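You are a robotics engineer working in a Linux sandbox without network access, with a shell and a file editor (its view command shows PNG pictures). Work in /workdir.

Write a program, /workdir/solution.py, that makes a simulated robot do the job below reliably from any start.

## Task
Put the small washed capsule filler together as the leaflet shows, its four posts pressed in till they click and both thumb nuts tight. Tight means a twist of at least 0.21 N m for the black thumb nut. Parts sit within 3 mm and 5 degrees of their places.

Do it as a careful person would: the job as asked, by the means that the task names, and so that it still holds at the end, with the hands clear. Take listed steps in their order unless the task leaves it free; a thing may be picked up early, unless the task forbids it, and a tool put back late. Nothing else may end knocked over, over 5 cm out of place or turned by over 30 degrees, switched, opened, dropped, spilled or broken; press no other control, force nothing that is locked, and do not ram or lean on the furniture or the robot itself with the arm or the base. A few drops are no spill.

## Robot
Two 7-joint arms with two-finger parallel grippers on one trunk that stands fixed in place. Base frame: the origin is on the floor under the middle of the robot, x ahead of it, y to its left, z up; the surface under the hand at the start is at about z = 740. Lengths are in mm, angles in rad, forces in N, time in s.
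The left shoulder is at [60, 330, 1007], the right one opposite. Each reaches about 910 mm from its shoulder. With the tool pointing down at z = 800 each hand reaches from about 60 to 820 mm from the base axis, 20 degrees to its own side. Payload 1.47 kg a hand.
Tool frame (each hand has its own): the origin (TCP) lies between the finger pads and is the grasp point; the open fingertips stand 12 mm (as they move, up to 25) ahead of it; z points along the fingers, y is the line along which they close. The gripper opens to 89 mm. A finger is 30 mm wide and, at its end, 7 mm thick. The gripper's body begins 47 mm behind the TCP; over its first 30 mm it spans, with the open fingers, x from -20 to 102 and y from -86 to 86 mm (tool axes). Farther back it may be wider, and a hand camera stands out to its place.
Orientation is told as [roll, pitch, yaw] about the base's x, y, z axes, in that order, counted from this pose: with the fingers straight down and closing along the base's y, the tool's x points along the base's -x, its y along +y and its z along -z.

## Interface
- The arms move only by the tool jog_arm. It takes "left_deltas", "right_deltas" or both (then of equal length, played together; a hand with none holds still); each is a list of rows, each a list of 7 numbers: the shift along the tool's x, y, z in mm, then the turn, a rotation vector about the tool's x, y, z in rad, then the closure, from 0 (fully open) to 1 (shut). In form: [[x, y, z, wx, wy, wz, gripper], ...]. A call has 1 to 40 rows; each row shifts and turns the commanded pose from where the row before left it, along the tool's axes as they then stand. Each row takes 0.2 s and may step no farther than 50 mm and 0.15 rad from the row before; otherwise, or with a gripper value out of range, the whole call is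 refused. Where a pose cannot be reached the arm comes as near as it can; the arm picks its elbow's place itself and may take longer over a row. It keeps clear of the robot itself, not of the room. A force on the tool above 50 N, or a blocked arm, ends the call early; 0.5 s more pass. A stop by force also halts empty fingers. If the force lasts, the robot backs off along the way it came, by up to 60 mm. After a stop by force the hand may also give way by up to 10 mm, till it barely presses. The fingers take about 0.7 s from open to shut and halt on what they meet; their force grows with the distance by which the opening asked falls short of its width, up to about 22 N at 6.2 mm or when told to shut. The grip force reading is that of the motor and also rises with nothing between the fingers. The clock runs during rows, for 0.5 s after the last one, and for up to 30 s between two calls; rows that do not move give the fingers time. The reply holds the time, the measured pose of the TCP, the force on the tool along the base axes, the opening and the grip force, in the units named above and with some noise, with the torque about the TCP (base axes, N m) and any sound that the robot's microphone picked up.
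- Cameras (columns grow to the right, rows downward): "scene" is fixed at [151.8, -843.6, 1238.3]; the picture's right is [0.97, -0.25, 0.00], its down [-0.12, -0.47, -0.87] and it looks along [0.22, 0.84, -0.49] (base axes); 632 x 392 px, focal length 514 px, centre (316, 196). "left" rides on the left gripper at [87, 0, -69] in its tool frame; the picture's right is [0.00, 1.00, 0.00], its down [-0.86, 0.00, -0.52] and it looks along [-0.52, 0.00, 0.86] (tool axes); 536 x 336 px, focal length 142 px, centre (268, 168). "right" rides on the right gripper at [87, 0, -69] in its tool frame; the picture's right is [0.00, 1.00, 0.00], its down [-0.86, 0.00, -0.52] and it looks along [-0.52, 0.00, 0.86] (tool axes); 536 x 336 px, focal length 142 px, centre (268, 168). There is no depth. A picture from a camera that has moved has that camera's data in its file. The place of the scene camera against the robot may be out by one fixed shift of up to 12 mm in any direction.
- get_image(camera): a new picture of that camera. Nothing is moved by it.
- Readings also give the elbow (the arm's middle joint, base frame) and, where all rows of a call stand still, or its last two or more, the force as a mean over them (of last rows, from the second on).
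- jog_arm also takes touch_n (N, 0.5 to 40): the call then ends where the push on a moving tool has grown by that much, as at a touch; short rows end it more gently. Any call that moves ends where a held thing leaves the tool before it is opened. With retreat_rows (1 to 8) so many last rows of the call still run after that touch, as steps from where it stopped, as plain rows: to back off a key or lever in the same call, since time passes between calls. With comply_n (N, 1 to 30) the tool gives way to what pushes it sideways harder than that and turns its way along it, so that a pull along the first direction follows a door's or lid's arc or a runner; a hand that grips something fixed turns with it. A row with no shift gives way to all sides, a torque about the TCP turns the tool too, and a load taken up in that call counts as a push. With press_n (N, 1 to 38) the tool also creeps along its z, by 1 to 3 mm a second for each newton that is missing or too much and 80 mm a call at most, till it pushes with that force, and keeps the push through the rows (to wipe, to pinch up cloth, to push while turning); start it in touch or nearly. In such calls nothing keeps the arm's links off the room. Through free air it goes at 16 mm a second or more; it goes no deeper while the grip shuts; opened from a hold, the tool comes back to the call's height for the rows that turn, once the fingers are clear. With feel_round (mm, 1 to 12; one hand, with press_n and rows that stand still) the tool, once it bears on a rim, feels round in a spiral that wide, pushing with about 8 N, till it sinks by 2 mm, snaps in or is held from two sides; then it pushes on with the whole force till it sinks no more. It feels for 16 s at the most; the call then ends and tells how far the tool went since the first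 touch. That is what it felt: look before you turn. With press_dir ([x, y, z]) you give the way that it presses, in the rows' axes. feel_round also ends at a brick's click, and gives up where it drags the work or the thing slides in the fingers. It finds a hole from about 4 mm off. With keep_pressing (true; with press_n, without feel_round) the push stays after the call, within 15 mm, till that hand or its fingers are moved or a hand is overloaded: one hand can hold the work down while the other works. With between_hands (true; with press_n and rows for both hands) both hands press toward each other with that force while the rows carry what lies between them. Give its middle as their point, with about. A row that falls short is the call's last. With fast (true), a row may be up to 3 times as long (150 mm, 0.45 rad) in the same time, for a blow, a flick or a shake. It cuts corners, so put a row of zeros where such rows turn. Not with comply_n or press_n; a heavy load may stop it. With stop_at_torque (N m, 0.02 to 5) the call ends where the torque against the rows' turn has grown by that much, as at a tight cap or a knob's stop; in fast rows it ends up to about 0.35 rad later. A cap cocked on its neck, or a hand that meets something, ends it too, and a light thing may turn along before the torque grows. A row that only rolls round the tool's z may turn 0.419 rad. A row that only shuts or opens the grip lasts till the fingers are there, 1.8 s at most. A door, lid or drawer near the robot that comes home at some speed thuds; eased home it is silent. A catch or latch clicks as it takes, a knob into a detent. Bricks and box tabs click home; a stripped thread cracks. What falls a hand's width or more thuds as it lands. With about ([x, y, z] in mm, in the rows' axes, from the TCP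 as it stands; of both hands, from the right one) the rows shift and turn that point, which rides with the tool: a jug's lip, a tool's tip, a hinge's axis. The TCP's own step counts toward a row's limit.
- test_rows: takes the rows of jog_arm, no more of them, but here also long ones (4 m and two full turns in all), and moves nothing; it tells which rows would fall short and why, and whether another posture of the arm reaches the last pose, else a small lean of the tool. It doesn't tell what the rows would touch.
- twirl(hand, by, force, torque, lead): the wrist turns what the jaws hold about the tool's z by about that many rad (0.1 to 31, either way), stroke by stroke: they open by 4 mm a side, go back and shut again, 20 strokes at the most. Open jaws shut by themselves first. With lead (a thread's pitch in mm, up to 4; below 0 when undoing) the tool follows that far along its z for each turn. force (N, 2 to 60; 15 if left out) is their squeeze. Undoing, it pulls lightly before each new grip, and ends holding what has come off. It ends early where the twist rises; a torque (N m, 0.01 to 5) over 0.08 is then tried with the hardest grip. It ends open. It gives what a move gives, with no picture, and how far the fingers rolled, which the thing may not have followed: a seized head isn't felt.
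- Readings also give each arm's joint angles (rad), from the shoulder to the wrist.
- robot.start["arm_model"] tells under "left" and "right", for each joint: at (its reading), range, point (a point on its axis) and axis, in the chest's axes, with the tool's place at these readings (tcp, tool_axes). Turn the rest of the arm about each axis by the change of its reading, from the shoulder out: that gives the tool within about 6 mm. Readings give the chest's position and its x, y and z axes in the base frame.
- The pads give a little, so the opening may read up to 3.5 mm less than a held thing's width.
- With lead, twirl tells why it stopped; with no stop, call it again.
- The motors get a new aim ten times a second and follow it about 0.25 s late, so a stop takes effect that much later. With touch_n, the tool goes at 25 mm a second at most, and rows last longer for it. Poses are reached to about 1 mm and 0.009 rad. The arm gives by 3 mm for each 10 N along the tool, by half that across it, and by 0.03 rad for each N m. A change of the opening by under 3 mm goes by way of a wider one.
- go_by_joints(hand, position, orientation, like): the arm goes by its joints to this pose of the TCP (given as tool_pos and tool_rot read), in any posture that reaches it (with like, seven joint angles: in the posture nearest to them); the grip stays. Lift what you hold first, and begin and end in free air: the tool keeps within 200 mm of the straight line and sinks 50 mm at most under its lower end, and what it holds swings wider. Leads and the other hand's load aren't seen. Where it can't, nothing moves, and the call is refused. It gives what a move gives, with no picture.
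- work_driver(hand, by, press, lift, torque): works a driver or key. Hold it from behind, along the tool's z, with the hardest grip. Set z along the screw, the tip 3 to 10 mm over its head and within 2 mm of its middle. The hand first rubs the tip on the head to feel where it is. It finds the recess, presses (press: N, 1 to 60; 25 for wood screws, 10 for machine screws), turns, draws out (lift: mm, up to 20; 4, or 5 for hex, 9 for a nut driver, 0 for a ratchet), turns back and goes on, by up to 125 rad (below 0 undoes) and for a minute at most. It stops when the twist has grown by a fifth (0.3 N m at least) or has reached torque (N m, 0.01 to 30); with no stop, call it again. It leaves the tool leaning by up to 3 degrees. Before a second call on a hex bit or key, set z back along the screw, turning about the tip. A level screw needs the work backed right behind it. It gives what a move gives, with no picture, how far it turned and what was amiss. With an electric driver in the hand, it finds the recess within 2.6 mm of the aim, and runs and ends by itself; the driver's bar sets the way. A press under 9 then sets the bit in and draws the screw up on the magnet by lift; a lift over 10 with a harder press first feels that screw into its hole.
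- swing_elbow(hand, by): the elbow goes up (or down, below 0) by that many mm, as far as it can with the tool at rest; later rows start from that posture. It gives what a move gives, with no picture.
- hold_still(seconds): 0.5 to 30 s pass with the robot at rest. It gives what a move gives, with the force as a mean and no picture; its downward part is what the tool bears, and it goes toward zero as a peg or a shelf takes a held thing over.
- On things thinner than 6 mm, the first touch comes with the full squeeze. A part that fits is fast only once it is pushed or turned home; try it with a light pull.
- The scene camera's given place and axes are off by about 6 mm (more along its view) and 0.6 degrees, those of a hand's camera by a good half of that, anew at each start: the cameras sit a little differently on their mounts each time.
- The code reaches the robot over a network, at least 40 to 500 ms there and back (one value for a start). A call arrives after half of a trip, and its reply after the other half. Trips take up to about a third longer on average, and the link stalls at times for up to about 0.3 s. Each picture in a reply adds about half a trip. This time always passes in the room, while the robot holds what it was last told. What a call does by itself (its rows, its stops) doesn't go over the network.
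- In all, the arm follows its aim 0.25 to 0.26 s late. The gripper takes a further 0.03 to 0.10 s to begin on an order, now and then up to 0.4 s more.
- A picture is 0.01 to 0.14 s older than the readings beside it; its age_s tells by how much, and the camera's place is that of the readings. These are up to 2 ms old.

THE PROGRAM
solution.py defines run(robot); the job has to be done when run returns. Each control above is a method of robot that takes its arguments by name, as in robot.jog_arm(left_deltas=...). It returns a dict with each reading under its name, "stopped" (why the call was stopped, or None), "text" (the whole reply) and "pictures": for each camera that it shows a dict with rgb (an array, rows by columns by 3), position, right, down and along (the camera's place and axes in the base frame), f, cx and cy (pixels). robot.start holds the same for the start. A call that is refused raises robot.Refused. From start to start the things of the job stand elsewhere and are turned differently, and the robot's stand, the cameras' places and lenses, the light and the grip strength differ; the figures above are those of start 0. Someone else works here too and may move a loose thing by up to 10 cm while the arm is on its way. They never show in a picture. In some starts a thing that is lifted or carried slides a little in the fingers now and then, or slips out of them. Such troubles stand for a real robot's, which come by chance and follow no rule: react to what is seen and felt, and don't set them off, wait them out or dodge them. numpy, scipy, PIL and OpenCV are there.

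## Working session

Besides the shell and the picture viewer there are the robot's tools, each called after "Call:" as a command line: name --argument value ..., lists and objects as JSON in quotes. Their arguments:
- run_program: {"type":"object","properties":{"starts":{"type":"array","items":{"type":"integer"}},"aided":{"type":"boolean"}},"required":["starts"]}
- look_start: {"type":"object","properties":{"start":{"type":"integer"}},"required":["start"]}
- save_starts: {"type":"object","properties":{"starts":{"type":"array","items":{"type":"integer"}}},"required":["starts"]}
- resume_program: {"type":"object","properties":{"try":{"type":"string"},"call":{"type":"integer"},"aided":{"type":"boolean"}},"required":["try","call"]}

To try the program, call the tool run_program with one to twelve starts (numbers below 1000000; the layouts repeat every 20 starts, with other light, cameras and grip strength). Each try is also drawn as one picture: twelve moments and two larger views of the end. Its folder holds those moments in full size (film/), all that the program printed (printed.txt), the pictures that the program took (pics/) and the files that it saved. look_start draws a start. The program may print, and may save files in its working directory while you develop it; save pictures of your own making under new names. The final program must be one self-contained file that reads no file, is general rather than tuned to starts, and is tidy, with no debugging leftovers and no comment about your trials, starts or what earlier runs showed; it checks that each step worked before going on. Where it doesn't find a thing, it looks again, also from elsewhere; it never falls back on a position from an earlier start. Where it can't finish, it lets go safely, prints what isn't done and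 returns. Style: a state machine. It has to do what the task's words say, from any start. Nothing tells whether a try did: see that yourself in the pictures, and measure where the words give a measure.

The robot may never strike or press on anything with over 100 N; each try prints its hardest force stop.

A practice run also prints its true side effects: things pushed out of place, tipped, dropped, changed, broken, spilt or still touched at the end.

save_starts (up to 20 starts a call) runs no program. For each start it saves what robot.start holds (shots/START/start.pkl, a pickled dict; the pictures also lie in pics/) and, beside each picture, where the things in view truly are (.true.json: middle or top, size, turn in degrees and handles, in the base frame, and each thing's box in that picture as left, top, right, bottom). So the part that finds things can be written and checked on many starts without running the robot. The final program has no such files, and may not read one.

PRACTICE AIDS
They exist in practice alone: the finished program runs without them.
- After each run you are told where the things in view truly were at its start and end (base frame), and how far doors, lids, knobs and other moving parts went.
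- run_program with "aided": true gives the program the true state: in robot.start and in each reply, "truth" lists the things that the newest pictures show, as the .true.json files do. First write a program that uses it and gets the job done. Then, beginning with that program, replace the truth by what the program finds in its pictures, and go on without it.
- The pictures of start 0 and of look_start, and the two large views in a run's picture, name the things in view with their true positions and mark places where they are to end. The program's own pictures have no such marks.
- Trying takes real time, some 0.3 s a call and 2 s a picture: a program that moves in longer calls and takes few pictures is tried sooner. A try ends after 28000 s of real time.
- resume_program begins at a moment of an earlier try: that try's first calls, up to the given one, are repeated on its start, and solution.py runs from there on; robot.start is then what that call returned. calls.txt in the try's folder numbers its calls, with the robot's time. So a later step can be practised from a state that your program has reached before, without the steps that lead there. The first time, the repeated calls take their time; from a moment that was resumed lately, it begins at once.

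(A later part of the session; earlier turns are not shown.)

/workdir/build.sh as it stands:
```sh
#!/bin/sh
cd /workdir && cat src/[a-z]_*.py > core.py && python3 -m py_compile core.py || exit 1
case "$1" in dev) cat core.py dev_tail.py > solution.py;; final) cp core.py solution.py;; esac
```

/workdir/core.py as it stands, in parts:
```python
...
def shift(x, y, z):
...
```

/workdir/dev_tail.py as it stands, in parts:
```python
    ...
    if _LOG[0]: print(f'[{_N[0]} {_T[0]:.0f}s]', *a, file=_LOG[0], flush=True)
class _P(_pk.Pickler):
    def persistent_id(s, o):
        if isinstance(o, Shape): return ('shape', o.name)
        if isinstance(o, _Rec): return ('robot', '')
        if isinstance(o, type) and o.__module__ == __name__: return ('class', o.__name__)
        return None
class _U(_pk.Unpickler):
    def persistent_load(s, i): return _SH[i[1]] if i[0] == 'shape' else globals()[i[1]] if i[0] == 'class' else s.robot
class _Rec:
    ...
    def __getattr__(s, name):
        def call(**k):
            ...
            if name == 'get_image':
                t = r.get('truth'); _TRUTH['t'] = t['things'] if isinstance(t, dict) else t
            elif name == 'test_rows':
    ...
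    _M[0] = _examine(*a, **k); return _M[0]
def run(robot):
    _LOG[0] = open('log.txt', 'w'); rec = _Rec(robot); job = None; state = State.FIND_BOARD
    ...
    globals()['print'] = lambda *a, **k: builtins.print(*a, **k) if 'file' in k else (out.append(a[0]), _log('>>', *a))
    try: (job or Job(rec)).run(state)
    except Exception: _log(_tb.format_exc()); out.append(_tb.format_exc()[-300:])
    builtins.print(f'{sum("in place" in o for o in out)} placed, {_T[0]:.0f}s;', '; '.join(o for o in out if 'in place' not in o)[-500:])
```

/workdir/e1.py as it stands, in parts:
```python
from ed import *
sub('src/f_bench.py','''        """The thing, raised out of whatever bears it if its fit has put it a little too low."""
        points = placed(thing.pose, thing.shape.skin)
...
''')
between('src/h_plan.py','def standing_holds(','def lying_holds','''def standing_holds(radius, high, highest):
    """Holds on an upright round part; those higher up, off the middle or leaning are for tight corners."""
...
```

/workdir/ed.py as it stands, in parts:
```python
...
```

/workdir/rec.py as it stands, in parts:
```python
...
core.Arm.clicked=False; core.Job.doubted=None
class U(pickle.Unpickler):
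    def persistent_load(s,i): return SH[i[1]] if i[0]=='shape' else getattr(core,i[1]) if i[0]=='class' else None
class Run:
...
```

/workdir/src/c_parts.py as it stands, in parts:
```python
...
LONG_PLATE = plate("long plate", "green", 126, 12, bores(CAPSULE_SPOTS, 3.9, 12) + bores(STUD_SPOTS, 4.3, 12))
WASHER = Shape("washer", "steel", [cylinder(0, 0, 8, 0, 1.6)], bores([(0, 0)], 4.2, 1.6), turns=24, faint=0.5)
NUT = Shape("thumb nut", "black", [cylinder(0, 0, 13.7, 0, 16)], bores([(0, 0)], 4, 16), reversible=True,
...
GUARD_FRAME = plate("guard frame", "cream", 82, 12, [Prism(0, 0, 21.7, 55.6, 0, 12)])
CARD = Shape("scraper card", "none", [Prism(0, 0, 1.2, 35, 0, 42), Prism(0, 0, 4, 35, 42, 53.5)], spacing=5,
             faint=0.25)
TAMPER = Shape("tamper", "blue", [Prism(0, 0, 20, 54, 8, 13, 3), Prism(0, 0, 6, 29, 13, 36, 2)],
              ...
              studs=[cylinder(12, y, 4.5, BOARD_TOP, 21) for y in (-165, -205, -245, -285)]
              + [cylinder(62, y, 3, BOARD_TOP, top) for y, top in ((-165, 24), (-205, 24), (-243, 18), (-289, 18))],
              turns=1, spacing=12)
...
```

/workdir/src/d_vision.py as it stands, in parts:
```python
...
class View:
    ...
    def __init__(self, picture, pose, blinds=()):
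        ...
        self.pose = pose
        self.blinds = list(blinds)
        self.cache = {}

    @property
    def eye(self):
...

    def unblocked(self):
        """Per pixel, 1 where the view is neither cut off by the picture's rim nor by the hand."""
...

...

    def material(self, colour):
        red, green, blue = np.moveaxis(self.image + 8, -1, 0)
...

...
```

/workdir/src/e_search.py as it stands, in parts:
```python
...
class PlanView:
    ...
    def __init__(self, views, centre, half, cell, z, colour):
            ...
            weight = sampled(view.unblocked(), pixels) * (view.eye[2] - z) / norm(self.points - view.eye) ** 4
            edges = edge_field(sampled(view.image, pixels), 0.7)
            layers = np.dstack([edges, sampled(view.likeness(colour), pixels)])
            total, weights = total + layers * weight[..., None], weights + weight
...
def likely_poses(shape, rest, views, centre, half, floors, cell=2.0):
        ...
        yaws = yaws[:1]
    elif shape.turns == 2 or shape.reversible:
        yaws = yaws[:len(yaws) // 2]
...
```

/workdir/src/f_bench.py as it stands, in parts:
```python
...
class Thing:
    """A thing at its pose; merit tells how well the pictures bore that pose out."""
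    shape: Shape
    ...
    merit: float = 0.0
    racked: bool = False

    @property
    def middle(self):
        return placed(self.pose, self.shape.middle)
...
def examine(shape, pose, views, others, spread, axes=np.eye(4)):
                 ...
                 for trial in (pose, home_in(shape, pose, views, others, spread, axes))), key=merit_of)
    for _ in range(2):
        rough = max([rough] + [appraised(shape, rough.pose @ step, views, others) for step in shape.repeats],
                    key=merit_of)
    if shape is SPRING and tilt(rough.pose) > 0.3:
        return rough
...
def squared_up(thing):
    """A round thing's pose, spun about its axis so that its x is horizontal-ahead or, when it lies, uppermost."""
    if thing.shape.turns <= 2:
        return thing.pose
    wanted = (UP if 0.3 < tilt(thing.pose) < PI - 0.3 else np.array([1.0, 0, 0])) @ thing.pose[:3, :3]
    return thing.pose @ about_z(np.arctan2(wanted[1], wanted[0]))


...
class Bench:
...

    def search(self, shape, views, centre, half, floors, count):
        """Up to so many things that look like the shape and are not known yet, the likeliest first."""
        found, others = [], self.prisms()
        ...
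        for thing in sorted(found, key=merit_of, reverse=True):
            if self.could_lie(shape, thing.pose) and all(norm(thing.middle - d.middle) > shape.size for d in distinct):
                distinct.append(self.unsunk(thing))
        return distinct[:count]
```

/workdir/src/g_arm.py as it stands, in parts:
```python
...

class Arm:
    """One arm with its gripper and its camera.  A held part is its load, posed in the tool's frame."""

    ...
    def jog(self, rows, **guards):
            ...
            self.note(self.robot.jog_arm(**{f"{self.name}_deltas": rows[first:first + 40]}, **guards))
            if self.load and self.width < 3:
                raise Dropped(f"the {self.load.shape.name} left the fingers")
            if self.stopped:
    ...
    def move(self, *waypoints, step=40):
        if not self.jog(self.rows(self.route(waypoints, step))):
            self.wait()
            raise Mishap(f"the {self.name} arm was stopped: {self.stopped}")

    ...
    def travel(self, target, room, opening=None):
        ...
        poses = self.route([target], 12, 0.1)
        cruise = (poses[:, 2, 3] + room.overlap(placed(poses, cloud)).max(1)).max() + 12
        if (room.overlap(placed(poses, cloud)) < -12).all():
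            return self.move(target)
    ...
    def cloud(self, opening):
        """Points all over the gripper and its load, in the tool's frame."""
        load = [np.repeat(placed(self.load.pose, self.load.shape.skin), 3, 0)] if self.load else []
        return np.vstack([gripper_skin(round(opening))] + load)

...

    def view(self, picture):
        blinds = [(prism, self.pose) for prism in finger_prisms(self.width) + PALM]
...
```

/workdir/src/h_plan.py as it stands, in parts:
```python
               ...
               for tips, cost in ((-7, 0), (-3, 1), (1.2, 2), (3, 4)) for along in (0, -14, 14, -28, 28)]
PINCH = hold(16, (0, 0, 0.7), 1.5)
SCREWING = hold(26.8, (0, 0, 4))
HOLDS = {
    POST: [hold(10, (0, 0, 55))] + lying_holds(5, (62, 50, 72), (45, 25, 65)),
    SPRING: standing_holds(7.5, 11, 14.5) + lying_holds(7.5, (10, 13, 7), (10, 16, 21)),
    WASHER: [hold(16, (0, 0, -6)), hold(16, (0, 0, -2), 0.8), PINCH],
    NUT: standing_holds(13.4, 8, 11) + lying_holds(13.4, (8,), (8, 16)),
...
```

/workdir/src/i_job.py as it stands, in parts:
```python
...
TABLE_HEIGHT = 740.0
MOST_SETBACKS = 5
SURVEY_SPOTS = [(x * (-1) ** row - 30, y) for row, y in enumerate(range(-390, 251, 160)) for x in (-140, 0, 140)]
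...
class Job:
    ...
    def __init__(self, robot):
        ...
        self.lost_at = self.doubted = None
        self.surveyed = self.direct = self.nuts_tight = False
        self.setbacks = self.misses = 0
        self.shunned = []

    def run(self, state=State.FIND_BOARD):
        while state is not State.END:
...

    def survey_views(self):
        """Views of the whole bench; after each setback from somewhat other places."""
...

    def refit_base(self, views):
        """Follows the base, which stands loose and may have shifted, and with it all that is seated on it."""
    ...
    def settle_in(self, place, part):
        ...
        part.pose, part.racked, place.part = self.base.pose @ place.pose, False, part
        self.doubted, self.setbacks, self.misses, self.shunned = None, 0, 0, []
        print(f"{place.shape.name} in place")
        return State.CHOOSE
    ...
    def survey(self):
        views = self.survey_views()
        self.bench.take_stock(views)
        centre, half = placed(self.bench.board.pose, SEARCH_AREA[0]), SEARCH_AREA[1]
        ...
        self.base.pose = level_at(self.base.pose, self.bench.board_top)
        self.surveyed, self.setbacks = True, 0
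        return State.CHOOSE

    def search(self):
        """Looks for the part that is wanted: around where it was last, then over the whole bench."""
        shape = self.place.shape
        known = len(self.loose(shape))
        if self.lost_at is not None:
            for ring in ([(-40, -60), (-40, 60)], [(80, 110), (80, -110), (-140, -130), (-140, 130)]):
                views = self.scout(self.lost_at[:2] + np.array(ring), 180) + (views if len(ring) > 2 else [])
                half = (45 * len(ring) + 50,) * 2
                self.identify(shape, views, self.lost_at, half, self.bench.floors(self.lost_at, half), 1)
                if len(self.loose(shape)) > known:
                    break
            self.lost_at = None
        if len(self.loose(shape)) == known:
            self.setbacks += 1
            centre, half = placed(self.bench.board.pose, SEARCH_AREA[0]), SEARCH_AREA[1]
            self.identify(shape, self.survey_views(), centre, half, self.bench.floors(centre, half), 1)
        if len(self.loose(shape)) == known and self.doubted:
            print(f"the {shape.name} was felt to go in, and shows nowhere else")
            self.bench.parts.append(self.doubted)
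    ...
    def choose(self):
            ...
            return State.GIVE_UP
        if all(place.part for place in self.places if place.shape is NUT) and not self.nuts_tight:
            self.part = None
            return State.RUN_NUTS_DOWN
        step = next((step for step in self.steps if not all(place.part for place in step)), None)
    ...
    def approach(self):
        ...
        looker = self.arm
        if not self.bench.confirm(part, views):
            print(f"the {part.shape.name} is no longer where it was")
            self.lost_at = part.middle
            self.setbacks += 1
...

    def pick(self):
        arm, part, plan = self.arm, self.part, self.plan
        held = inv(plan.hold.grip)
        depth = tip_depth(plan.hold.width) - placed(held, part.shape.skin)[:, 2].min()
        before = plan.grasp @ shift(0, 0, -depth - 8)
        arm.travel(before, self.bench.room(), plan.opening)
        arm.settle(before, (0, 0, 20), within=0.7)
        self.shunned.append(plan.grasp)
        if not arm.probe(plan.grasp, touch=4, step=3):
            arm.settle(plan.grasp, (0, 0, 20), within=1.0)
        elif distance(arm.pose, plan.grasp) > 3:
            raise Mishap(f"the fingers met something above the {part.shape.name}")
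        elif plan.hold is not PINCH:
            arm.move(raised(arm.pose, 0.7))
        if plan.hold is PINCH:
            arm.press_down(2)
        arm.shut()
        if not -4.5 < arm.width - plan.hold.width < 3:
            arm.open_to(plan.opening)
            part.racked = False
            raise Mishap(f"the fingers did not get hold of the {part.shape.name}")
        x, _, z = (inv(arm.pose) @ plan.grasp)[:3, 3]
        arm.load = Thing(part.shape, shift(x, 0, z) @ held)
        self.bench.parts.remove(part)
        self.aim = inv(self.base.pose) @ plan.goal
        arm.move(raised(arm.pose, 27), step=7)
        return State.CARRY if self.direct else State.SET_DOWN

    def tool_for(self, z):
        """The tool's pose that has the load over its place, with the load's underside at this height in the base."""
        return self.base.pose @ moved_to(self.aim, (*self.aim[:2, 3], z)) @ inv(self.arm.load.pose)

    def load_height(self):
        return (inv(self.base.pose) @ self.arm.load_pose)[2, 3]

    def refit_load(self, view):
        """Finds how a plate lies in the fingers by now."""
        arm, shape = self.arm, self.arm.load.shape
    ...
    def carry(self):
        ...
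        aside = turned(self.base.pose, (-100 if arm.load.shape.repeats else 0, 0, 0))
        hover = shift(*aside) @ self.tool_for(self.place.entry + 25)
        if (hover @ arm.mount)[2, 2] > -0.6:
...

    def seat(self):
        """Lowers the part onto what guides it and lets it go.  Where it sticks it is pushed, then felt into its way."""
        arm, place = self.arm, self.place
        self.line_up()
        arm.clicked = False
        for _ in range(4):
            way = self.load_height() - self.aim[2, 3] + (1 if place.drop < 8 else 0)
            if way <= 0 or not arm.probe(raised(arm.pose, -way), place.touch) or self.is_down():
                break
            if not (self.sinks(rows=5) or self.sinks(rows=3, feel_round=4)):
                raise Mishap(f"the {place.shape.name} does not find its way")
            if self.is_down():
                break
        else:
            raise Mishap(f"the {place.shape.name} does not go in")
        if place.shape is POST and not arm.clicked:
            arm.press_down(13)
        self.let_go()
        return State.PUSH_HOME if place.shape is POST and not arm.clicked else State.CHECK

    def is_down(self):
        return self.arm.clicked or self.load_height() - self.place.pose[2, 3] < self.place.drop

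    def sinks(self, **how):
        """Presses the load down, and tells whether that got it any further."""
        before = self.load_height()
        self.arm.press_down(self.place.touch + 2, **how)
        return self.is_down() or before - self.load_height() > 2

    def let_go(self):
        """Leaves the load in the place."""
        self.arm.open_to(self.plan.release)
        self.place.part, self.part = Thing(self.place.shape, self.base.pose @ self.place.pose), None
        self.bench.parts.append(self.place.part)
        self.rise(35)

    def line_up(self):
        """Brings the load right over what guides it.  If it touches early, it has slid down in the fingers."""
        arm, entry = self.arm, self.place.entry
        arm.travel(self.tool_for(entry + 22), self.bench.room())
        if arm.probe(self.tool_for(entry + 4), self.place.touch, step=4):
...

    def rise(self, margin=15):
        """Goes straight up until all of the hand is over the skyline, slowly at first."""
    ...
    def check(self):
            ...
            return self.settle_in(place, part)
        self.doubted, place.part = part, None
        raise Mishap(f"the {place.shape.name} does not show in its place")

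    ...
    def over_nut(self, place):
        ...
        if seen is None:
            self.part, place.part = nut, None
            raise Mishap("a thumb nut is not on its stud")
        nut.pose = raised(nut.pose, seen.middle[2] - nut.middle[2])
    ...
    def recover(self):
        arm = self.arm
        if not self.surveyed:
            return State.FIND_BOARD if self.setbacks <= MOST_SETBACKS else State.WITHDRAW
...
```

```bash
cd /workdir
python3 - <<'E'
from ed import *
# aliases
sub('src/f_bench.py','''    for _ in range(2):
        rough = max([rough] + [appraised(shape, rough.pose @ step, views, others) for step in shape.repeats],
                    key=merit_of)
''','''    for _ in range(2 if shape.repeats else 0):
        # Glare spoils a plate's colour, so mainly its edges decide between poses a row of holes apart.
        trials = [rough.pose] + [rough.pose @ step for step in shape.repeats]
        best = max(trials, key=lambda trial: np.dot(evidence(shape, trial, views, others), (1, 0.3)))
        rough = appraised(shape, best, views, others)
''')
# washer
sub('src/c_parts.py','bores([(0, 0)], 4.2, 1.6), turns=24, faint=0.5)','bores([(0, 0)], 4.2, 1.6), turns=8, faint=0.5)')
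sub('src/c_parts.py','''              + [cylinder(62, y, 3, BOARD_TOP, top) for y, top in ((-165, 24), (-205, 24), (-243, 18), (-289, 18))],''',
'''              + [cylinder(62, y, radius, BOARD_TOP, top) for y in (-165, -205) for radius, top in ((5, 20), (3.5, 24))]
              + [cylinder(62, y, 3, BOARD_TOP, 18) for y in (-243, -289)],''')
sub('src/f_bench.py','''    """A thing at its pose; merit tells how well the pictures bore that pose out."""''','''    """A thing at its pose.  Merit tells how well the pictures bore that pose out; fumbles counts failed grasps."""''')
sub('src/f_bench.py','''    racked: bool = False

''','''    racked: bool = False
    fumbles: int = 0

''')
sub('src/f_bench.py','''    """A round thing's pose, spun about its axis so that its x is horizontal-ahead or, when it lies, uppermost."""
    if thing.shape.turns <= 2:
        return thing.pose
''','''    """A round thing's pose, spun about its axis so that its x is horizontal-ahead or, when it lies, uppermost.

    A washer's rim has eight flats that do not show in the pictures: after each fumble they are guessed anew."""
    if thing.shape.turns <= 2:
        return thing.pose
''')
sub('src/f_bench.py','''    return thing.pose @ about_z(np.arctan2(wanted[1], wanted[0]))''','''    return thing.pose @ about_z(np.arctan2(wanted[1], wanted[0]) + 0.3 * thing.fumbles * (thing.shape is WASHER))''')
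sub('src/h_plan.py','''PINCH = hold(16, (0, 0, 0.7), 1.5)
''','''# A washer that lies flat is pinched by the low corners of leaning fingers, which bear on the ground.
PINCH = hold(14.6, (1 - 15 * np.cos(0.25), 0, 0.7 + 15 * np.sin(0.25)), 1.5, 0.25)
PINCH.grip = about_z(PI / 8) @ PINCH.grip
''')
sub('src/h_plan.py','''    POST: [hold(10, (0, 0, 55))] + lying_holds''','''    POST: [hold(10, (0, 0, 31)), hold(10, (0, 0, 43), 1), hold(10, (0, 0, 55), 2)] + lying_holds''')
sub('src/h_plan.py','''    WASHER: [hold(16, (0, 0, -6)), hold(16, (0, 0, -2), 0.8), PINCH],''','''    WASHER: [hold(14.6, (0, 0, -5), yaw=PI / 8), hold(14.6, (0, 0, -2), 0.8, yaw=PI / 8), PINCH],''')
# arm
sub('src/g_arm.py','''            if self.load and self.width < 3:
                raise Dropped''','''            if self.load and self.width < 3:
                raise Dropped''')
sub('src/g_arm.py','''            self.wait()
            raise Mishap(f"the {self.name} arm was stopped: {self.stopped}")''','''            why = self.stopped
            self.wait()
            raise Mishap(f"the {self.name} arm was {why}")''')
sub('src/g_arm.py','''        cruise = (poses[:, 2, 3] + room.overlap(placed(poses, cloud)).max(1)).max() + 12
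''','''        cruise = (poses[:, 2, 3] + room.overlap(placed(poses, cloud)).max(1)).max() + 12
''')
sub('src/g_arm.py','''        """Points all over the gripper and its load, in the tool's frame."""
        load = [np.repeat(placed(self.load.pose, self.load.shape.skin), 3, 0)] if self.load else []
''','''        """Points all over the gripper and over its load, as far down as that may have slid; in the tool's frame."""
        slid = shift(0, 0, SLIDE) @ self.load.pose if self.load else None
        load = [np.repeat(placed(slid, self.load.shape.skin), 3, 0)] if self.load else []
''')
sub('src/g_arm.py','''class Arm:
''','''SLIDE = 12.0


class Arm:
''')
sub('src/g_arm.py','''    def view(self, picture):''','''    def ease_onto(self, width):
        """Closes lightly and in two steps on a thin thing, which would flip if the fingers shut on it at once."""
        for asked in (width + 2.4, width - 1.6):
            self.closure = closure_for(asked)
            self.wait(2)

    def view(self, picture):''')
E
grep -n "PUSH_HOME\|push_home" src/*.py dev_tail.py
```

```text
src/i_job.py:13:    PUSH_HOME = enum.auto()
src/i_job.py:392:        return State.PUSH_HOME if place.shape is POST and not arm.clicked else State.CHECK
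src/i_job.py:420:    def push_home(self):
```

```bash
cd /workdir && python3 - <<'E'
from ed import *
sub('src/h_plan.py','PINCH.grip = about_z(PI / 8) @ PINCH.grip\n','')
# ---- pick
between('src/i_job.py','    def pick(self):','    def tool_for(self, z):','''    def pick(self):
        arm, part, plan = self.arm, self.part, self.plan
        held = inv(plan.hold.grip)
        depth = tip_depth(plan.hold.width) - placed(held, part.shape.skin)[:, 2].min()
        before = plan.grasp @ shift(0, 0, -depth - 8)
        arm.travel(before, self.bench.room(), plan.opening)
        arm.settle(before, (0, 0, 20), within=0.7)
        self.shunned.append(plan.grasp)
        if plan.hold is PINCH:
            arm.probe(raised(plan.grasp, -5), touch=3)
            arm.jog(arm.rows(arm.route([raised(arm.pose, -2)], 2)))
        elif not arm.probe(plan.grasp, touch=4, step=3):
            arm.settle(plan.grasp, (0, 0, 20), within=1.0)
        elif distance(arm.pose, plan.grasp) > 3:
            raise Mishap(f"the fingers met something above the {part.shape.name}")
        else:
            arm.move(raised(arm.pose, 0.7))
        if part.shape is WASHER:
            arm.ease_onto(plan.hold.width)
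            gripped = arm.pose
            arm.move(raised(gripped, 12), step=4)
            arm.shut()
        else:
            arm.shut()
            gripped = arm.pose
        if not -4.5 < arm.width - plan.hold.width < 3:
            arm.open_to(plan.opening)
            part.racked, part.fumbles = False, part.fumbles + 1
            raise Mishap(f"the fingers did not get hold of the {part.shape.name}")
        x, _, z = (inv(gripped) @ plan.grasp)[:3, 3]
        arm.load = Thing(part.shape, shift(x, 0, z * (plan.hold is not PINCH)) @ held)
        self.bench.parts.remove(part)
        self.aim = inv(self.base.pose) @ plan.goal
        arm.move(raised(gripped, 27), step=7)
        return State.CARRY if self.direct else State.SET_DOWN

''')
sub('src/i_job.py','self.tool_for(self.place.entry + 25)','self.tool_for(self.place.entry + 28)')
between('src/i_job.py','    def seat(self):','    def rise(self, margin=15):','''    def seat(self):
        """Lowers the part onto what guides it and lets it go.  Where it sticks it is pushed, then felt into its way."""
        arm, place = self.arm, self.place
        self.line_up()
        arm.clicked = False
        for _ in range(4):
            way = self.load_height() - self.aim[2, 3] + (1 if place.drop < 8 else 0)
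            if way <= 0 or not arm.probe(raised(arm.pose, -way), place.touch) or self.is_down():
                break
            if not (self.gives_way() or self.feels_its_way()):
                raise Mishap(f"the {place.shape.name} does not find its way")
            if self.is_down():
                break
        else:
            raise Mishap(f"the {place.shape.name} does not go in")
        return State.PUSH_HOME if place.shape is POST else self.let_go()

    def line_up(self):
        """Brings the load right over what guides it.  If it touches early, it has slid down in the fingers."""
        arm, entry = self.arm, self.place.entry
        arm.travel(self.tool_for(entry + 28), self.bench.room())
        if arm.probe(self.tool_for(entry + 4), self.place.touch, step=4):
            self.bears_at(entry)
            arm.move(self.tool_for(entry + 4), step=5)
        arm.settle(self.tool_for(entry + 4), arm.load.pose[:3, 3])

    def bears_at(self, height):
        """Notes that the load, however it has slid in the fingers, is now at this height."""
        self.arm.load.pose = inv(self.arm.pose) @ raised(self.arm.load_pose, height - self.load_height())

    def is_down(self):
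        return self.arm.clicked or self.load_height() - self.place.pose[2, 3] < self.place.drop

    def gives_way(self):
        """Presses the load down, and tells whether that got it any further."""
        before = self.load_height()
        self.arm.press_down(self.place.touch + 2)
        return self.is_down() or before - self.load_height() > 2

    def feels_its_way(self):
        """Feels round with the load, and tells whether it sank in."""
        arm, before = self.arm, self.load_height()
        if before > self.place.entry - 2:
            arm.move(raised(arm.pose, 2))
            arm.settle(self.tool_for(before + 2), arm.load.pose[:3, 3], within=0.8)
        arm.press_down(self.place.touch + 2, rows=3, feel_round=4)
        sunk = before - self.load_height()
        if arm.clicked or sunk > (2 if "it sank" in arm.stopped else 4.5):
            return True
        self.bears_at(before)
        return False

    def let_go(self):
        """Leaves the load in the place."""
        self.arm.open_to(self.plan.release)
        self.doubted = self.place.part = Thing(self.place.shape, self.base.pose @ self.place.pose)
        self.bench.parts.append(self.doubted)
        self.rise(35)
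        return State.CHECK

    def push_home(self):
        """Presses a post until it clicks.  Should it slide up between the fingers instead, the palm takes over.

        One that is held aslant and does not click is left standing, to be taken again from above."""
        arm = self.arm
        from_above = tilt(arm.pose @ DOWN) < 0.3
        for force in (13, 25 if from_above else 16):
            if not arm.clicked:
                arm.press_down(force)
        if arm.clicked:
            return self.let_go()
        if from_above:
            self.bears_at(self.place.entry)
        else:
            self.let_go()
            self.doubted.racked = True
            self.doubted = self.place.part = None
        raise Mishap("the post does not click in")

''')
sub('src/i_job.py','''        self.doubted, place.part = part, None
        raise Mishap(f"the {place.shape.name} does not show in its place")''','''        place.part = None
        raise Mishap(f"the {place.shape.name} does not show in its place")''')
sub('src/i_job.py','''            self.let_go()
            return State.CHECK
        self.rise()
        if self.setbacks > MOST_SETBACKS:
            return State.GIVE_UP
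        if arm.load:
            self.misses += 1
            return State.CARRY if self.direct and self.misses < 3 else State.SET_DOWN
        return State.CHOOSE
''','''            return self.let_go()
        self.rise()
        if self.setbacks > MOST_SETBACKS:
            return State.GIVE_UP
        if arm.load:
            return self.try_again()
        return State.CHECK if self.doubted and self.doubted is self.place.part else State.CHOOSE

    def try_again(self):
        """After a miss, a round part is taken to have swung in the fingers: first one way, then the other."""
        arm = self.arm
        self.misses += 1
        if not self.direct or self.misses > 3:
            return State.SET_DOWN
        if not arm.load.shape.repeats:
            swing = (0, 4.5, -9)[self.misses - 1] * unit(np.cross(arm.pose[:3, 1], UP))
            arm.load.pose = inv(arm.pose) @ shift(*swing) @ arm.load_pose
        return State.CARRY
''')
sub('src/i_job.py','''        if all(place.part for place in self.places if place.shape is NUT) and not self.nuts_tight:
            self.part = None
''','''        if all(place.part for place in self.places if place.shape is NUT) and not self.nuts_tight:
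''')
sub('src/i_job.py','''            self.part, place.part = nut, None
''','''            place.part = None
''')
sub('src/i_job.py','MOST_SETBACKS = 5','MOST_SETBACKS = 7')
E
grep -n "self.part\b" src/i_job.py | head -30
```

```text
46:        self.bench = self.base = self.place = self.part = self.plan = self.aim = None
266:        self.part = min(loose, key=lambda part: norm(part.middle - (self.base.pose @ self.place.pose)[:3, 3]))
277:        part, shape, room = self.part, self.part.shape, self.bench.room(self.part)
294:        part, room = self.part, self.bench.room()
317:        arm, part, plan = self.arm, self.part, self.plan
481:        goal = self.part.pose if self.direct or self.misses else self.plan.goal
486:        self.part.pose, self.part.racked = goal, self.part.racked and goal is self.part.pose
488:        self.bench.parts.append(self.part)
560:            if norm((last_seen - self.part.middle)[:2]) < 10:
561:                self.bench.parts.append(self.part)
```

```bash
cd /workdir && python3 - <<'E'
from ed import *
sub('src/d_vision.py','''        self.blinds = list(blinds)
        self.cache = {}
''','''        self.blinds = list(blinds)
        self.changed = self.compared = np.zeros(self.image.shape[:2], np.float32)
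        self.cache = {}
''')
between('src/d_vision.py','    def unblocked(self):','    def material(self, colour):','''    def clear_of(self, prisms):
        """Per pixel, 1 where neither the picture's rim nor any of these prisms is near."""
        mask = np.pad(np.ones(np.array(self.image.shape[:2]) - 2, np.float32), 1)
        for prism, pose in prisms:
            corners = placed(pose, prism.grid(40)[0])
            corners = corners[placed(inv(self.pose), corners)[:, 2] > 1]
            if len(corners):
                cv2.fillConvexPoly(mask, cv2.convexHull(np.clip(self.project(corners), -5e3, 5e3).astype(np.int32)), 0)
        return cv2.erode(mask, np.ones((7, 7)))

    def unblocked(self):
        if "unblocked" not in self.cache:
            self.cache["unblocked"] = self.clear_of(self.blinds)
        return self.cache["unblocked"]

    def compare(self, earlier, floor, explained):
        """Notes what differs from an earlier view from the same place, except where these prisms explain it."""
        rows, columns = np.indices(self.image.shape[:2])
        local = np.dstack([columns - self.centre[0], rows - self.centre[1], 0 * rows + self.focal])
        rays = unit(turned(self.pose, local))
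        pixels = earlier.project(self.eye + rays * (floor - self.eye[2]) / np.minimum(rays[..., 2:], -0.1))
        before = sampled(earlier.image, pixels) * np.median(self.image) / np.median(earlier.image)
        low, high = (spread(before, np.ones((3, 3))) for spread in (cv2.erode, cv2.dilate))
        self.changed = ramp(norm(self.image - np.clip(self.image, low, high)) / np.median(self.image), 0.04, 0.16)
        self.compared = self.clear_of(explained + self.blinds) * sampled(earlier.unblocked(), pixels)
        self.cache = {}

    def news(self, reach=0):
        """Per pixel, from 0 to 1, whether it can show something that an earlier view did not."""
        return 1 - self.compared * (1 - cv2.dilate(self.changed, np.ones((2 * reach + 1,) * 2)))

    def edges(self, sigma):
        if sigma not in self.cache:
            self.cache[sigma] = edge_field(self.image, sigma) * blurred(self.news(2), sigma)[..., None]
        return self.cache[sigma]

    def likeness(self, colour):
        """Per pixel, from 0 to 1, how much it looks like this material.  Any change may be steel or bare card."""
        if colour not in self.cache:
            like = self.material(colour) * self.news(1)
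            if colour in ("steel", "none"):
                like = np.maximum(like, self.changed * self.compared)
            self.cache[colour] = blurred(like.astype(np.float32), 1.0)
        return self.cache[colour]

''')
sub('src/e_search.py','''            edges = edge_field(sampled(view.image, pixels), 0.7)
''','''            edges = edge_field(sampled(view.image, pixels), 0.7) * sampled(view.news(2), pixels)[..., None]
''')
sub('src/i_job.py','''        self.shunned = []

    def run''','''        self.shunned, self.stations, self.as_surveyed, self.retaken, self.dismissed = [], [], [], [], []

    def run''')
between('src/i_job.py','    def survey_views(self):','    def refit_base(self, views):','''    def tour(self):
        """Views of the whole bench, each with the arm that took it; after a setback from somewhat other places."""
        aside = 70 * min(self.setbacks, 1) * self.elsewhere()
        spots = placed(self.bench.board.pose, [(x, y, 0) for x, y in SURVEY_SPOTS]) + aside
        return [(self.arm, view) for spot in spots[::-self.arm.side] for view in self.scout([spot], 195)]

    def look_again(self, stations):
        """New views from places of the first tour, which know what has changed there besides the parts moved since."""
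        room, views = self.bench.room(), []
        then, now = self.as_surveyed, self.bench.parts
        moved = [thing for some, others in ((then, now), (now, then)) for thing in some
                 if not any(np.allclose(thing.pose, other.pose) for other in others)]
        for arm, earlier in sorted(stations, key=lambda station: station[0] is not self.arm):
            tool = earlier.pose @ inv(arm.mount)
            if room.overlap(placed(tool, arm.cloud(OPEN))).max() < -4:
                self.use(arm).travel(tool, room, OPEN)
                arm.settle(tool, within=1.0)
                views.append(arm.look())
                views[-1].compare(earlier, self.bench.board_top, [item for thing in moved for item in thing.prisms])
        return views

    def identify(self, shape, views, centre, half, floors, count):
        """Adds to the bench up to so many things of this shape; a doubtful one is first looked at from close by."""
        for thing in self.bench.search(shape, views, centre, half, floors, count + 3, self.dismissed):
            if count > 0 and thing.merit > 0.6 * shape.faint and self.bench.could_lie(shape, thing.pose):
                self.bench.parts.append(thing)
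                eye = thing.middle + (shape.size + 100) * UP
                sure = thing.merit > 1.3 * shape.faint
                count -= sure or self.bench.confirm(thing, self.look_from(eye) + self.look_from(eye + (-50, 40, 0))
                                                    + self.retaken)

''')
sub('src/i_job.py','''        views = self.survey_views()
        self.bench.take_stock(views)''','''        self.stations = self.tour()
        views = [view for _, view in self.stations]
        self.bench.take_stock(views)''')
sub('src/i_job.py','''        self.surveyed, self.setbacks = True, 0
''','''        self.as_surveyed, self.setbacks = [replace(part) for part in self.bench.parts], 0
''')
sub('src/i_job.py','self.surveyed = self.direct = self.nuts_tight = False','self.direct = self.nuts_tight = False')
sub('src/i_job.py','if not self.surveyed:','if not self.as_surveyed:')
between('src/i_job.py','    def search(self):','        if len(self.loose(shape)) == known and self.doubted:','''    def search(self):
        """Looks for what has changed around where the wanted part was last, then all over; last, from other places."""
        shape = self.place.shape
        known = len(self.loose(shape))
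        everywhere = placed(self.bench.board.pose, SEARCH_AREA[0]), SEARCH_AREA[1]
        self.retaken = []
        if self.lost_at is not None:
            near = [station for station in self.stations if norm((station[1].eye - self.lost_at)[:2]) < 215]
            far = [station for station in self.stations if station not in near]
            for stations, area in ((near, (self.lost_at, (150, 150))), (far, everywhere)):
                if len(self.loose(shape)) == known:
                    self.retaken += self.look_again(stations)
                    self.identify(shape, self.retaken, *area, self.bench.floors(*area), 1)
            self.lost_at = None
        if len(self.loose(shape)) == known:
            self.setbacks, self.retaken = self.setbacks + 1, []
            self.identify(shape, [view for _, view in self.tour()], *everywhere, self.bench.floors(*everywhere), 1)
''')
sub('src/i_job.py','''        if not self.bench.confirm(part, views):
            print(f"the {part.shape.name} is no longer where it was")
''','''        if not self.bench.confirm(part, views + self.retaken):
            print(f"the {part.shape.name} is no longer where it was")
            self.dismissed.append(part.middle)
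''')
sub('src/i_job.py','''        self.shunned.append(plan.grasp)
''','''        self.shunned.append(plan.grasp)
        self.retaken = []
''')
sub('src/i_job.py','''        self.doubted, self.setbacks, self.misses, self.shunned = None, 0, 0, []
''','''        self.doubted, self.setbacks, self.misses, self.shunned, self.dismissed = None, 0, 0, [], []
''')
sub('src/f_bench.py','''    def search(self, shape, views, centre, half, floors, count):
''','''    def search(self, shape, views, centre, half, floors, count, dismissed=()):
''')
sub('src/f_bench.py','''            if self.could_lie(shape, thing.pose) and all(norm(thing.middle - d.middle) > shape.size for d in distinct):
''','''            fresh = all(norm(thing.middle - other.middle) > shape.size for other in distinct) \\
                and all(norm(thing.middle - spot) > 5 for spot in dismissed)
            if fresh and self.could_lie(shape, thing.pose):
''')
sub('src/c_parts.py','''Prism(0, 0, 4, 35, 42, 53.5)], spacing=5,
             faint=0.25)''','''Prism(0, 0, 4, 35, 42, 53.5)], spacing=5,
             rests=(np.eye(4), about_y(PI / 2 - 0.067)), faint=0.25)''')
E
sed -n 1,3p <<'E'
E
grep -n "centre\|size\|tilt" shots/0/pics/*scene.true.json | head -3; python3 - <<'E'
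import json,glob
t=json.load(open(glob.glob('/workdir/shots/0/pics/*scene.true.json')[0]))
th=t['things'] if isinstance(t,dict) else t
for x in th:
    if any(k in x['name'] for k in ('card','tamper','washer')): print(x)
E
```

```text
1:{"time_s": 0.0, "things": [{"name": "coil spring", "centre": [447.0, -358.0, 750.0], "size": [15.0, 15.0, 20.0], "yaw": -159.0, "tilt": 0, "foot_top_z": [740.0, 760.0], "box": [430, 296, 443, 313]}, {"name": "coil spring", "centre": [452.0, -269.0, 762.0], "size": [15.0, 15.0, 20.0], "yaw": 39.0, "tilt": 0, "foot_top_z": [752.0, 772.0], "box": [409, 252, 420, 267]}, {"name": "coil spring", "centre": [574.0, -269.0, 750.0], "size": [15.0, 15.0, 20.0], "yaw": -166.0, "tilt": 0, "foot_top_z": [740.0, 760.0], "box": [478, 246, 490, 261]}, {"name": "coil spring", "centre": [344.0, 12.0, 762.0], "size": [15.0, 15.0, 20.0], "yaw": -73.0, "tilt": 0, "foot_top_z": [752.0, 772.0], "box": [300, 178, 308, 190]}, {"name": "ejector plate", "centre": [537.0, 313.0, 760.0], "size": [164.0, 58.0, 17.0], "yaw": -17.0, "tilt": 0, "foot_top_z": [752.0, 769.0], "box": [317, 114, 383, 128]}, {"name": "long hole plate", "centre": [285.0, 10.0, 770.0], "size": [252.0, 58.0, 12.0], "yaw": -90.0, "tilt": 0, "foot_top_z": [764.0, 776.0], "box": [250, 154, 304, 224]}, {"name": "small middle plate", "centre": [275.0, 235.0, 768.0], "size": [164.0, 58.0, 8.0], "yaw": -90.0, "tilt": 0, "foot_top_z": [764.0, 772.0], "box": [235, 125, 270, 159]}, {"name": "small capping plate", "centre": [377.0, 235.0, 769.0], "size": [164.0, 58.0, 10.0], "yaw": -90.0, "tilt": 0, "foot_top_z": [764.0, 774.0], "box": [277, 120, 316, 153]}, {"name": "small guard frame", "centre": [344.0, -374.0, 752.0], "size": [164.0, 58.0, 12.0], "yaw": -135.0, "tilt": 5, "foot_top_z": [740.0, 765.0], "box":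 [324, 278, 414, 382]}, {"name": "steel washer", "centre": [447.0, -155.0, 761.0], "size": [16.0, 16.0, 2.0], "yaw": -90.0, "tilt": 0, "foot_top_z": [760.0, 761.0], "box": [380, 219, 389, 225]}, {"name": "steel washer", "centre": [447.0, -195.0, 761.0], "size": [16.0, 16.0, 2.0], "yaw": -90.0, "tilt": 0, "foot_top_z": [760.0, 761.0], "box": [388, 232, 398, 238]}, {"name": "small blue tamper", "centre": [510.0, -215.0, 770.0], "size": [108.0, 40.0, 36.0], "yaw": -90.0, "tilt": 0, "foot_top_z": [752.0, 788.0], "box": [410, 213, 459, 258]}, {"name": "white scraper card", "centre": [525.0, 10.0, 779.0], "size": [70.0, 8.0, 54.0], "yaw": -90.0, "tilt": 0, "foot_top_z": [752.0, 806.0], "box": [384, 147, 401, 185]}, {"name": "guide post", "centre": [345.0, -155.0, 795.0], "size": [10.0, 10.0, 87.0], "yaw": -90.0, "tilt": 0, "foot_top_z": [752.0, 839.0], "box": [325, 190, 331, 226]}, {"name": "guide post", "centre": [345.0, -195.0, 795.0], "size": [10.0, 10.0, 87.0], "yaw": -90.0, "tilt": 0, "foot_top_z": [752.0, 839.0], "box": [331, 202, 338, 240]}, {"name": "guide post", "centre": [345.0, -235.0, 795.0], "size": [10.0, 10.0, 87.0], "yaw": -90.0, "tilt": 0, "foot_top_z": [752.0, 839.0], "box": [338, 215, 346, 254]}]}
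{'name': 'steel washer', 'centre': [447.0, -155.0, 761.0], 'size': [16.0, 16.0, 2.0], 'yaw': -90.0, 'tilt': 0, 'foot_top_z': [760.0, 761.0], 'box': [380, 219, 389, 225]}
{'name': 'steel washer', 'centre': [447.0, -195.0, 761.0], 'size': [16.0, 16.0, 2.0], 'yaw': -90.0, 'tilt': 0, 'foot_top_z': [760.0, 761.0], 'box': [388, 232, 398, 238]}
{'name': 'small blue tamper', 'centre': [510.0, -215.0, 770.0], 'size': [108.0, 40.0, 36.0], 'yaw': -90.0, 'tilt': 0, 'foot_top_z': [752.0, 788.0], 'box': [410, 213, 459, 258]}
{'name': 'white scraper card', 'centre': [525.0, 10.0, 779.0], 'size': [70.0, 8.0, 54.0], 'yaw': -90.0, 'tilt': 0, 'foot_top_z': [752.0, 806.0], 'box': [384, 147, 401, 185]}
```

```bash
cd /workdir && python3 - <<'E'
from ed import *
sub('src/e_search.py','    elif shape.turns == 2 or shape.reversible:','    elif shape.reversible or (shape.turns == 2 and tilt(rest) == 0):')
sub('dev_tail.py','def run(robot):','''_D = dict(rows=None, left=0)
def _droptest(job, names, seed):
    """drop each named part n times, recover it, put it back"""
    rng = np.random.default_rng(seed); res = []
    jog, seat, choose, pick, give_up = Arm.jog, Job.seat, Job.choose, Job.pick, Job.give_up
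    def slip(arm, rows):
        shape, c = arm.load.shape, arm.closure; wide = closure_for(arm.width + 7); _D['rows'] = None; _D['left'] -= 1
        jog(arm, rows[:-2] + [r[:6] + [wide] for r in rows[-2:]] + [[0, 0, 0, 0, 0, 0, wide]] * 2)
        _log('DROP', shape.name, arm.load_pose[:3, 3]); job.setbacks = 0; res.append(shape.name[:4] + ':'); arm.closure = 1.0; arm.wait(3); raise Mishap('not dropped')
    def jog2(arm, rows, **g):
        if arm.load and _D['rows'] is not None and not g and job.direct:
            if _D['rows'] < len(rows): slip(arm, rows[:_D['rows'] + 2])
            _D['rows'] -= len(rows)
        return jog(arm, rows, **g)
    def pick2(s):
        _D['rows'] = int(rng.integers(2, 15)) if _D['left'] else None
        r = pick(s)
        if s.direct and res and res[-1][-1] == ':': res[-1] += f'ok{s.setbacks}'; _log('RECOVERED', s.part.shape.name)
        if not _D['left'] and s.direct: Job.set_down(s); return nxt(s)
        return r
    def seat2(s): slip(s.arm, [])
    def nxt(s):
        if not names: s.steps = []; print(' '.join(res)); return State.WITHDRAW
        name, _D['left'] = names.pop(0); s.steps = [[next(p for st in leaflet_steps() for p in st if p.shape.name.startswith(name))]]
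        s.setbacks = s.misses = 0; s.lost_at = s.doubted = None; s.shunned, s.dismissed, s.nuts_tight = [], [], True; _log('NEXT', name); return State.CHOOSE
    def choose2(s): return nxt(s) if not s.nuts_tight else choose(s)
    def give2(s):
        _log('GAVE UP'); res.append('FAIL'); _D['rows'] = None
        if s.arm.load: Job.set_down(s)
        return nxt(s)
    Arm.jog, Job.seat, Job.choose, Job.pick, Job.give_up = jog2, seat2, choose2, pick2, give2
def _truths(s, a, r, b):
    if b is None: return 0
    c = {(tuple(x['centre']), x['yaw'], x['tilt']) for t in _TRUTH.get('all', [])[-len(r):] for x in t or [] if x['name'] == _NAME.get(s.place.shape)}
    _log('  truth', *sorted(c))
_wrap(Job, 'look_again', _truths)
def run(robot):''')
sub('dev_tail.py',"_TRUTH['t'] = t['things'] if isinstance(t, dict) else t","_TRUTH['t'] = t['things'] if isinstance(t, dict) else t; _TRUTH.setdefault('all', []).append(_TRUTH['t'])")
sub('dev_tail.py','''    try: (job or Job(rec)).run(state)''','''    job = job or Job(rec); K = int(_re.findall(r'start(\\d+)', _os.getcwd())[0]); cfg = _js.load(open('/workdir/dev.json'))
    if str(K) in cfg: _droptest(job, cfg[str(K)], K)
    try: job.run(state)''')
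sub('dev_tail.py',"'; '.join(o for o in out if 'in place' not in o)[-500:])","'; '.join(o for o in out if 'in place' not in o)[-330:])")
sub('dev_tail.py',"""        if isinstance(o, _Rec): return ('robot', '')
""","""        if isinstance(o, _Rec): return ('robot', '')
        if isinstance(o, View): return ('view', _VIEWS[id(o)][0])
""")
sub('dev_tail.py',"return _SH[i[1]] if i[0] == 'shape' else globals()[i[1]] if i[0] == 'class' else s.robot","return _SH[i[1]] if i[0] == 'shape' else globals()[i[1]] if i[0] == 'class' else _oldview(i[1]) if i[0] == 'view' else s.robot")
sub('dev_tail.py','class _P(_pk.Pickler):','''_VIEWS = {}
_look = Arm.look
def _look2(s):
    v = _look(s); path = f'{_os.getcwd()}/view_{_N[0]}.pkl'; _VIEWS[id(v)] = (path, v) if False else (path, None); v.path = path
    with open(path, 'wb') as o: _pk.dump(dict(image=cv2.imencode('.png', np.round(v.image * 16).astype(np.uint16))[1], focal=v.focal, centre=v.centre, pose=v.pose, blinds=[(tuple(vars(p).values()), q) for p, q in v.blinds]), o)
    return v
def _oldview(path):
    d = _pk.load(open(path, 'rb')); v = View(dict(rgb=np.zeros((336, 536, 3)), f=d['focal'], cx=0, cy=0), d['pose'], [(Prism(*p), q) for p, q in d['blinds']])
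    v.image, v.centre, v.path = cv2.imdecode(d['image'], -1).astype(np.float32) / 16, d['centre'], path; return v
Arm.look = _look2
class _P(_pk.Pickler):''')
sub('dev_tail.py',"return ('view', _VIEWS[id(o)][0])","return ('view', o.path)")
sub('dev_tail.py',"_VIEWS[id(v)] = (path, v) if False else (path, None); ","")
sub('dev_tail.py',"_VIEWS = {}\n","")
sub('rec.py',"if i[0]=='class' else None","if i[0]=='class' else oldview(i[1]) if i[0]=='view' else None")
sub('rec.py',"class U(pickle.Unpickler):","""def oldview(path):
    d=pickle.load(open(path,'rb')); v=View(dict(rgb=np.zeros((336,536,3)),f=d['focal'],cx=0,cy=0),d['pose'],[(Prism(*p),q) for p,q in d['blinds']])
    v.image,v.centre,v.path=cv2.imdecode(d['image'],-1).astype(np.float32)/16,d['centre'],path; v.rgb=np.clip(v.image,0,255).astype(np.uint8); return v
class U(pickle.Unpickler):""")
import json
A=[['post',3],['washer',2],['scraper',2],['tamper',2],['spring',2]]
B=[['spring',2],['thumb',2],['washer',2],['post',2],['middle',1],['scraper',1]]
C=[['tamper',2],['scraper',2],['ejector',1],['long',1],['post',2],['guard',1]]
json.dump({str(1000+k):[A,B,C][i%3] for i,k in enumerate([1,3,5,7,8,10,12,13])},open('dev.json','w'))
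E
cat t7.py | head -30; ./build.sh dev; du -sh runs; df -h /workdir | tail -1
```

```text
# plan the whole job offline from the truth of each layout
from rec import *
from off import start_views
from t6 import Rb, offline
import time, os
N={'coil spring':SPRING,'black thumb nut':NUT,'small blue tamper':TAMPER,'small guard frame':GUARD_FRAME,'ejector plate':EJECTOR}
LF=pickle.load(open('leaflets.pkl','rb')) if os.path.exists('leaflets.pkl') else {}
for s in map(int,sys.argv[1:]):
    V,board,TT=start_views(s)
    st=pickle.load(open(f'shots/{s}/start.pkl','rb')); rb=Rb(); rb.start=st
    J=offline(Job(rb)); J.bench=B=Bench(board)
    if s not in LF:
        LF[s]=home_in(LEAFLET,B.leaflet.pose,V,B.prisms(B.leaflet),(30,35,.5,.003,.003,.14),crowd=1200); pickle.dump(LF,open('leaflets.pkl','wb'))
    B.leaflet.pose=LF[s]
    for a in J.arms: a.pose=a.home
    for t in TT:
        sh=N.get(t['name'])
        if not sh: continue
        if sh.turns==2:
            p=B.of_shape(sh)[0]; p.pose=frame(t['centre'],(0,0,np.radians(t['yaw']-90)))@shift(*-sh.middle)
            if t['tilt']>3: p.pose=p.pose
        elif all(norm(p.middle-t['centre'])>3 for p in B.of_shape(sh)):
            B.parts.append(Thing(sh,frame(t['centre'],(0,0,np.radians(t['yaw']-90)))@about_y(np.radians(t['tilt']))@shift(*-sh.middle)))
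    J.base=B.of_shape(BASE)[0]; out=[]; t0=time.time(); J.arm=J.arms[1]
    while True:
        J.nuts_tight=True; stt=J.choose()
        if stt is State.WITHDRAW: break
        nm=J.place.shape.name[:3]
        if stt is State.SEARCH:
            out.append(nm+'?'); J.place.part=Thing(J.place.shape,J.base.pose@J.place.pose); B.parts.append(J.place.part); continue
1.4G	runs
/dev/vda        252G  2.9G   79G   4% /
```

```bash
cd /workdir && export OMP_NUM_THREADS=1 && (timeout 500 python3 t7.py 0 2 4 9 2>&1 | cut -c1-400 & timeout 500 python3 t7.py 11 15 16 13 2>&1 | cut -c1-400; wait)
```

```text
11 14s posR posR posR posR ejeL sprL sprL3 sprR3 sprR lonR wasR wasR thu? thu? midR capL guaR10 scrR2 tamR1
15 8s posR posR posR posR ejeL sprL sprL3 sprL20 sprL lonL wasL wasL thu? thu? midR capR guaL scrL2 tamR1
16 10s posR posR posR posR ejeR sprR2 sprR sprR sprR lonR wasR wasR thu? thu? midR capR guaR10 scrR2 tamR1
13 11s posR posR posR posR ejeL sprL4 sprL sprL sprR12 lonR wasR wasR thu? thu? midR capR guaL scrL2 tamR1
0 8s posR posR posR posR ejeL10 sprL sprR sprR sprR lonR wasR wasR thu? thu? midR capR guaR5 scrR tamR1
2 15s posR posR posR posR ejeL10 sprL sprL sprL2 sprR lonR wasR wasR thu? thu? midR capL guaL scrL2 tamL1
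4 20s posL posL posL posL ejeL sprL sprL22 sprL2 sprL7(t2.1) lonL wasL wasL thuL thu? midL capL guaL scrL2 tamR1
9 17s posR posR posR posR ejeR sprR6 sprR sprR3 sprR20 lonR wasR wasR thu? thu? midR capR guaL scrL2 tamR1
```

Call:
run_program --starts '[0,9,11,16,1001,1003,1005,1007,1008,1010,1012,1013]' --aided true

```text
start 0: the simulator could not run this start; take another

start 9: the simulator could not run this start; take another

start 11: the simulator could not run this start; take another

start 16: the simulator could not run this start; take another

start 1001: the simulator could not run this start; take another

start 1003: the simulator could not run this start; take another

start 1005: the simulator could not run this start; take another

start 1007: the simulator could not run this start; take another

start 1008: the simulator could not run this start; take another

start 1010: the simulator could not run this start; take another

start 1012: the simulator could not run this start; take another

start 1013: the simulator could not run this start; take another
```

```bash
cd /workdir; ls runs | tail -14; free -g; ps aux --sort=-rss | head -5 | cut -c1-150; for d in runs/028*; do echo $d; ls $d | head -5; tail -2 $d/log.txt | cut -c1-200; done 2>&1 | head -40; cat /sys/fs/cgroup/memory.max /sys/fs/cgroup/memory.events 2>/dev/null
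```

```text
027_start0
027_start20
028_start0
028_start1001
028_start1003
028_start1005
028_start1007
028_start1008
028_start1010
028_start1012
028_start1013
028_start11
028_start16
028_start9
               total        used        free      shared  buff/cache   available
Mem:               3           0           3           0           0           3
Swap:              0           0           0
USER       PID %CPU %MEM    VSZ   RSS TTY      STAT START   TIME COMMAND
root         1  0.5  0.3  66048 13968 ?        S<Ll Dec22   2:58 /process_api --firecracker-init --addr 0.0.0.0:2024 --max-ws-buffer-size 32768 --bloc
agent     8957  0.0  0.1   7112  4216 ?        R    04:00   0:00 ps aux --sort=-rss
agent     8959  0.0  0.0   7696  3424 ?        S    04:00   0:00 cut -c1-150
runs/028_start0
job_109.pkl
job_116.pkl
job_123.pkl
job_134.pkl
job_142.pkl
[177 294s]   base [445.13  11.4  752.  ] 0.42 moved 0.8 m1.31
[177 294s] SEAT post cpu787
runs/028_start1001
job_100.pkl
job_116.pkl
job_123.pkl
job_133.pkl
job_82.pkl
[167 234s]   cand post m0.48 [457.46  25.28 773.34] yaw55.5 tilt91.6 err[  0.46 -11.72  -1.66] true tilt 90
[167 234s]   confirm True post m0.53 [459.22  36.71 773.94] yaw51.7 tilt87.9 err[ 2.22 -0.29 -1.06] true tilt 90
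runs/028_start1003
job_101.pkl
job_122.pkl
job_130.pkl
job_135.pkl
job_143.pkl
[208 289s]     jog r 4  [ 632.1 -102.   820.1] [ 0.   -0.   -0.53] F [ 0.  -0.9  1.2] M 0.02 w 40.4 
[209 290s]     jog r 2  [ 633.5 -102.3  814.6] [ 0.    0.   -0.52] F [0.1 0.1 0.5] M -0.02 w 40.4 
runs/028_start1005
job_100.pkl
job_103.pkl
job_115.pkl
job_122.pkl
job_131.pkl
[185 253s]     jog r 3  [493.9 -90.6 854.9] [-0.  0.  0.] F [0.4 0.1 0.2] M -0.02 w 83.5 
[186 253s]   confirm True scraper card m0.50 [498.22 -90.09 796.18] yaw-0.0 tilt0.4 err[ 0.22 -0.09 -0.82] true tilt 0
runs/028_start1007
job_103.pkl
job_111.pkl
job_117.pkl
job_134.pkl
job_140.pkl
[146 258s] APPROACH post cpu130
[146 258s]   plan NONE
```

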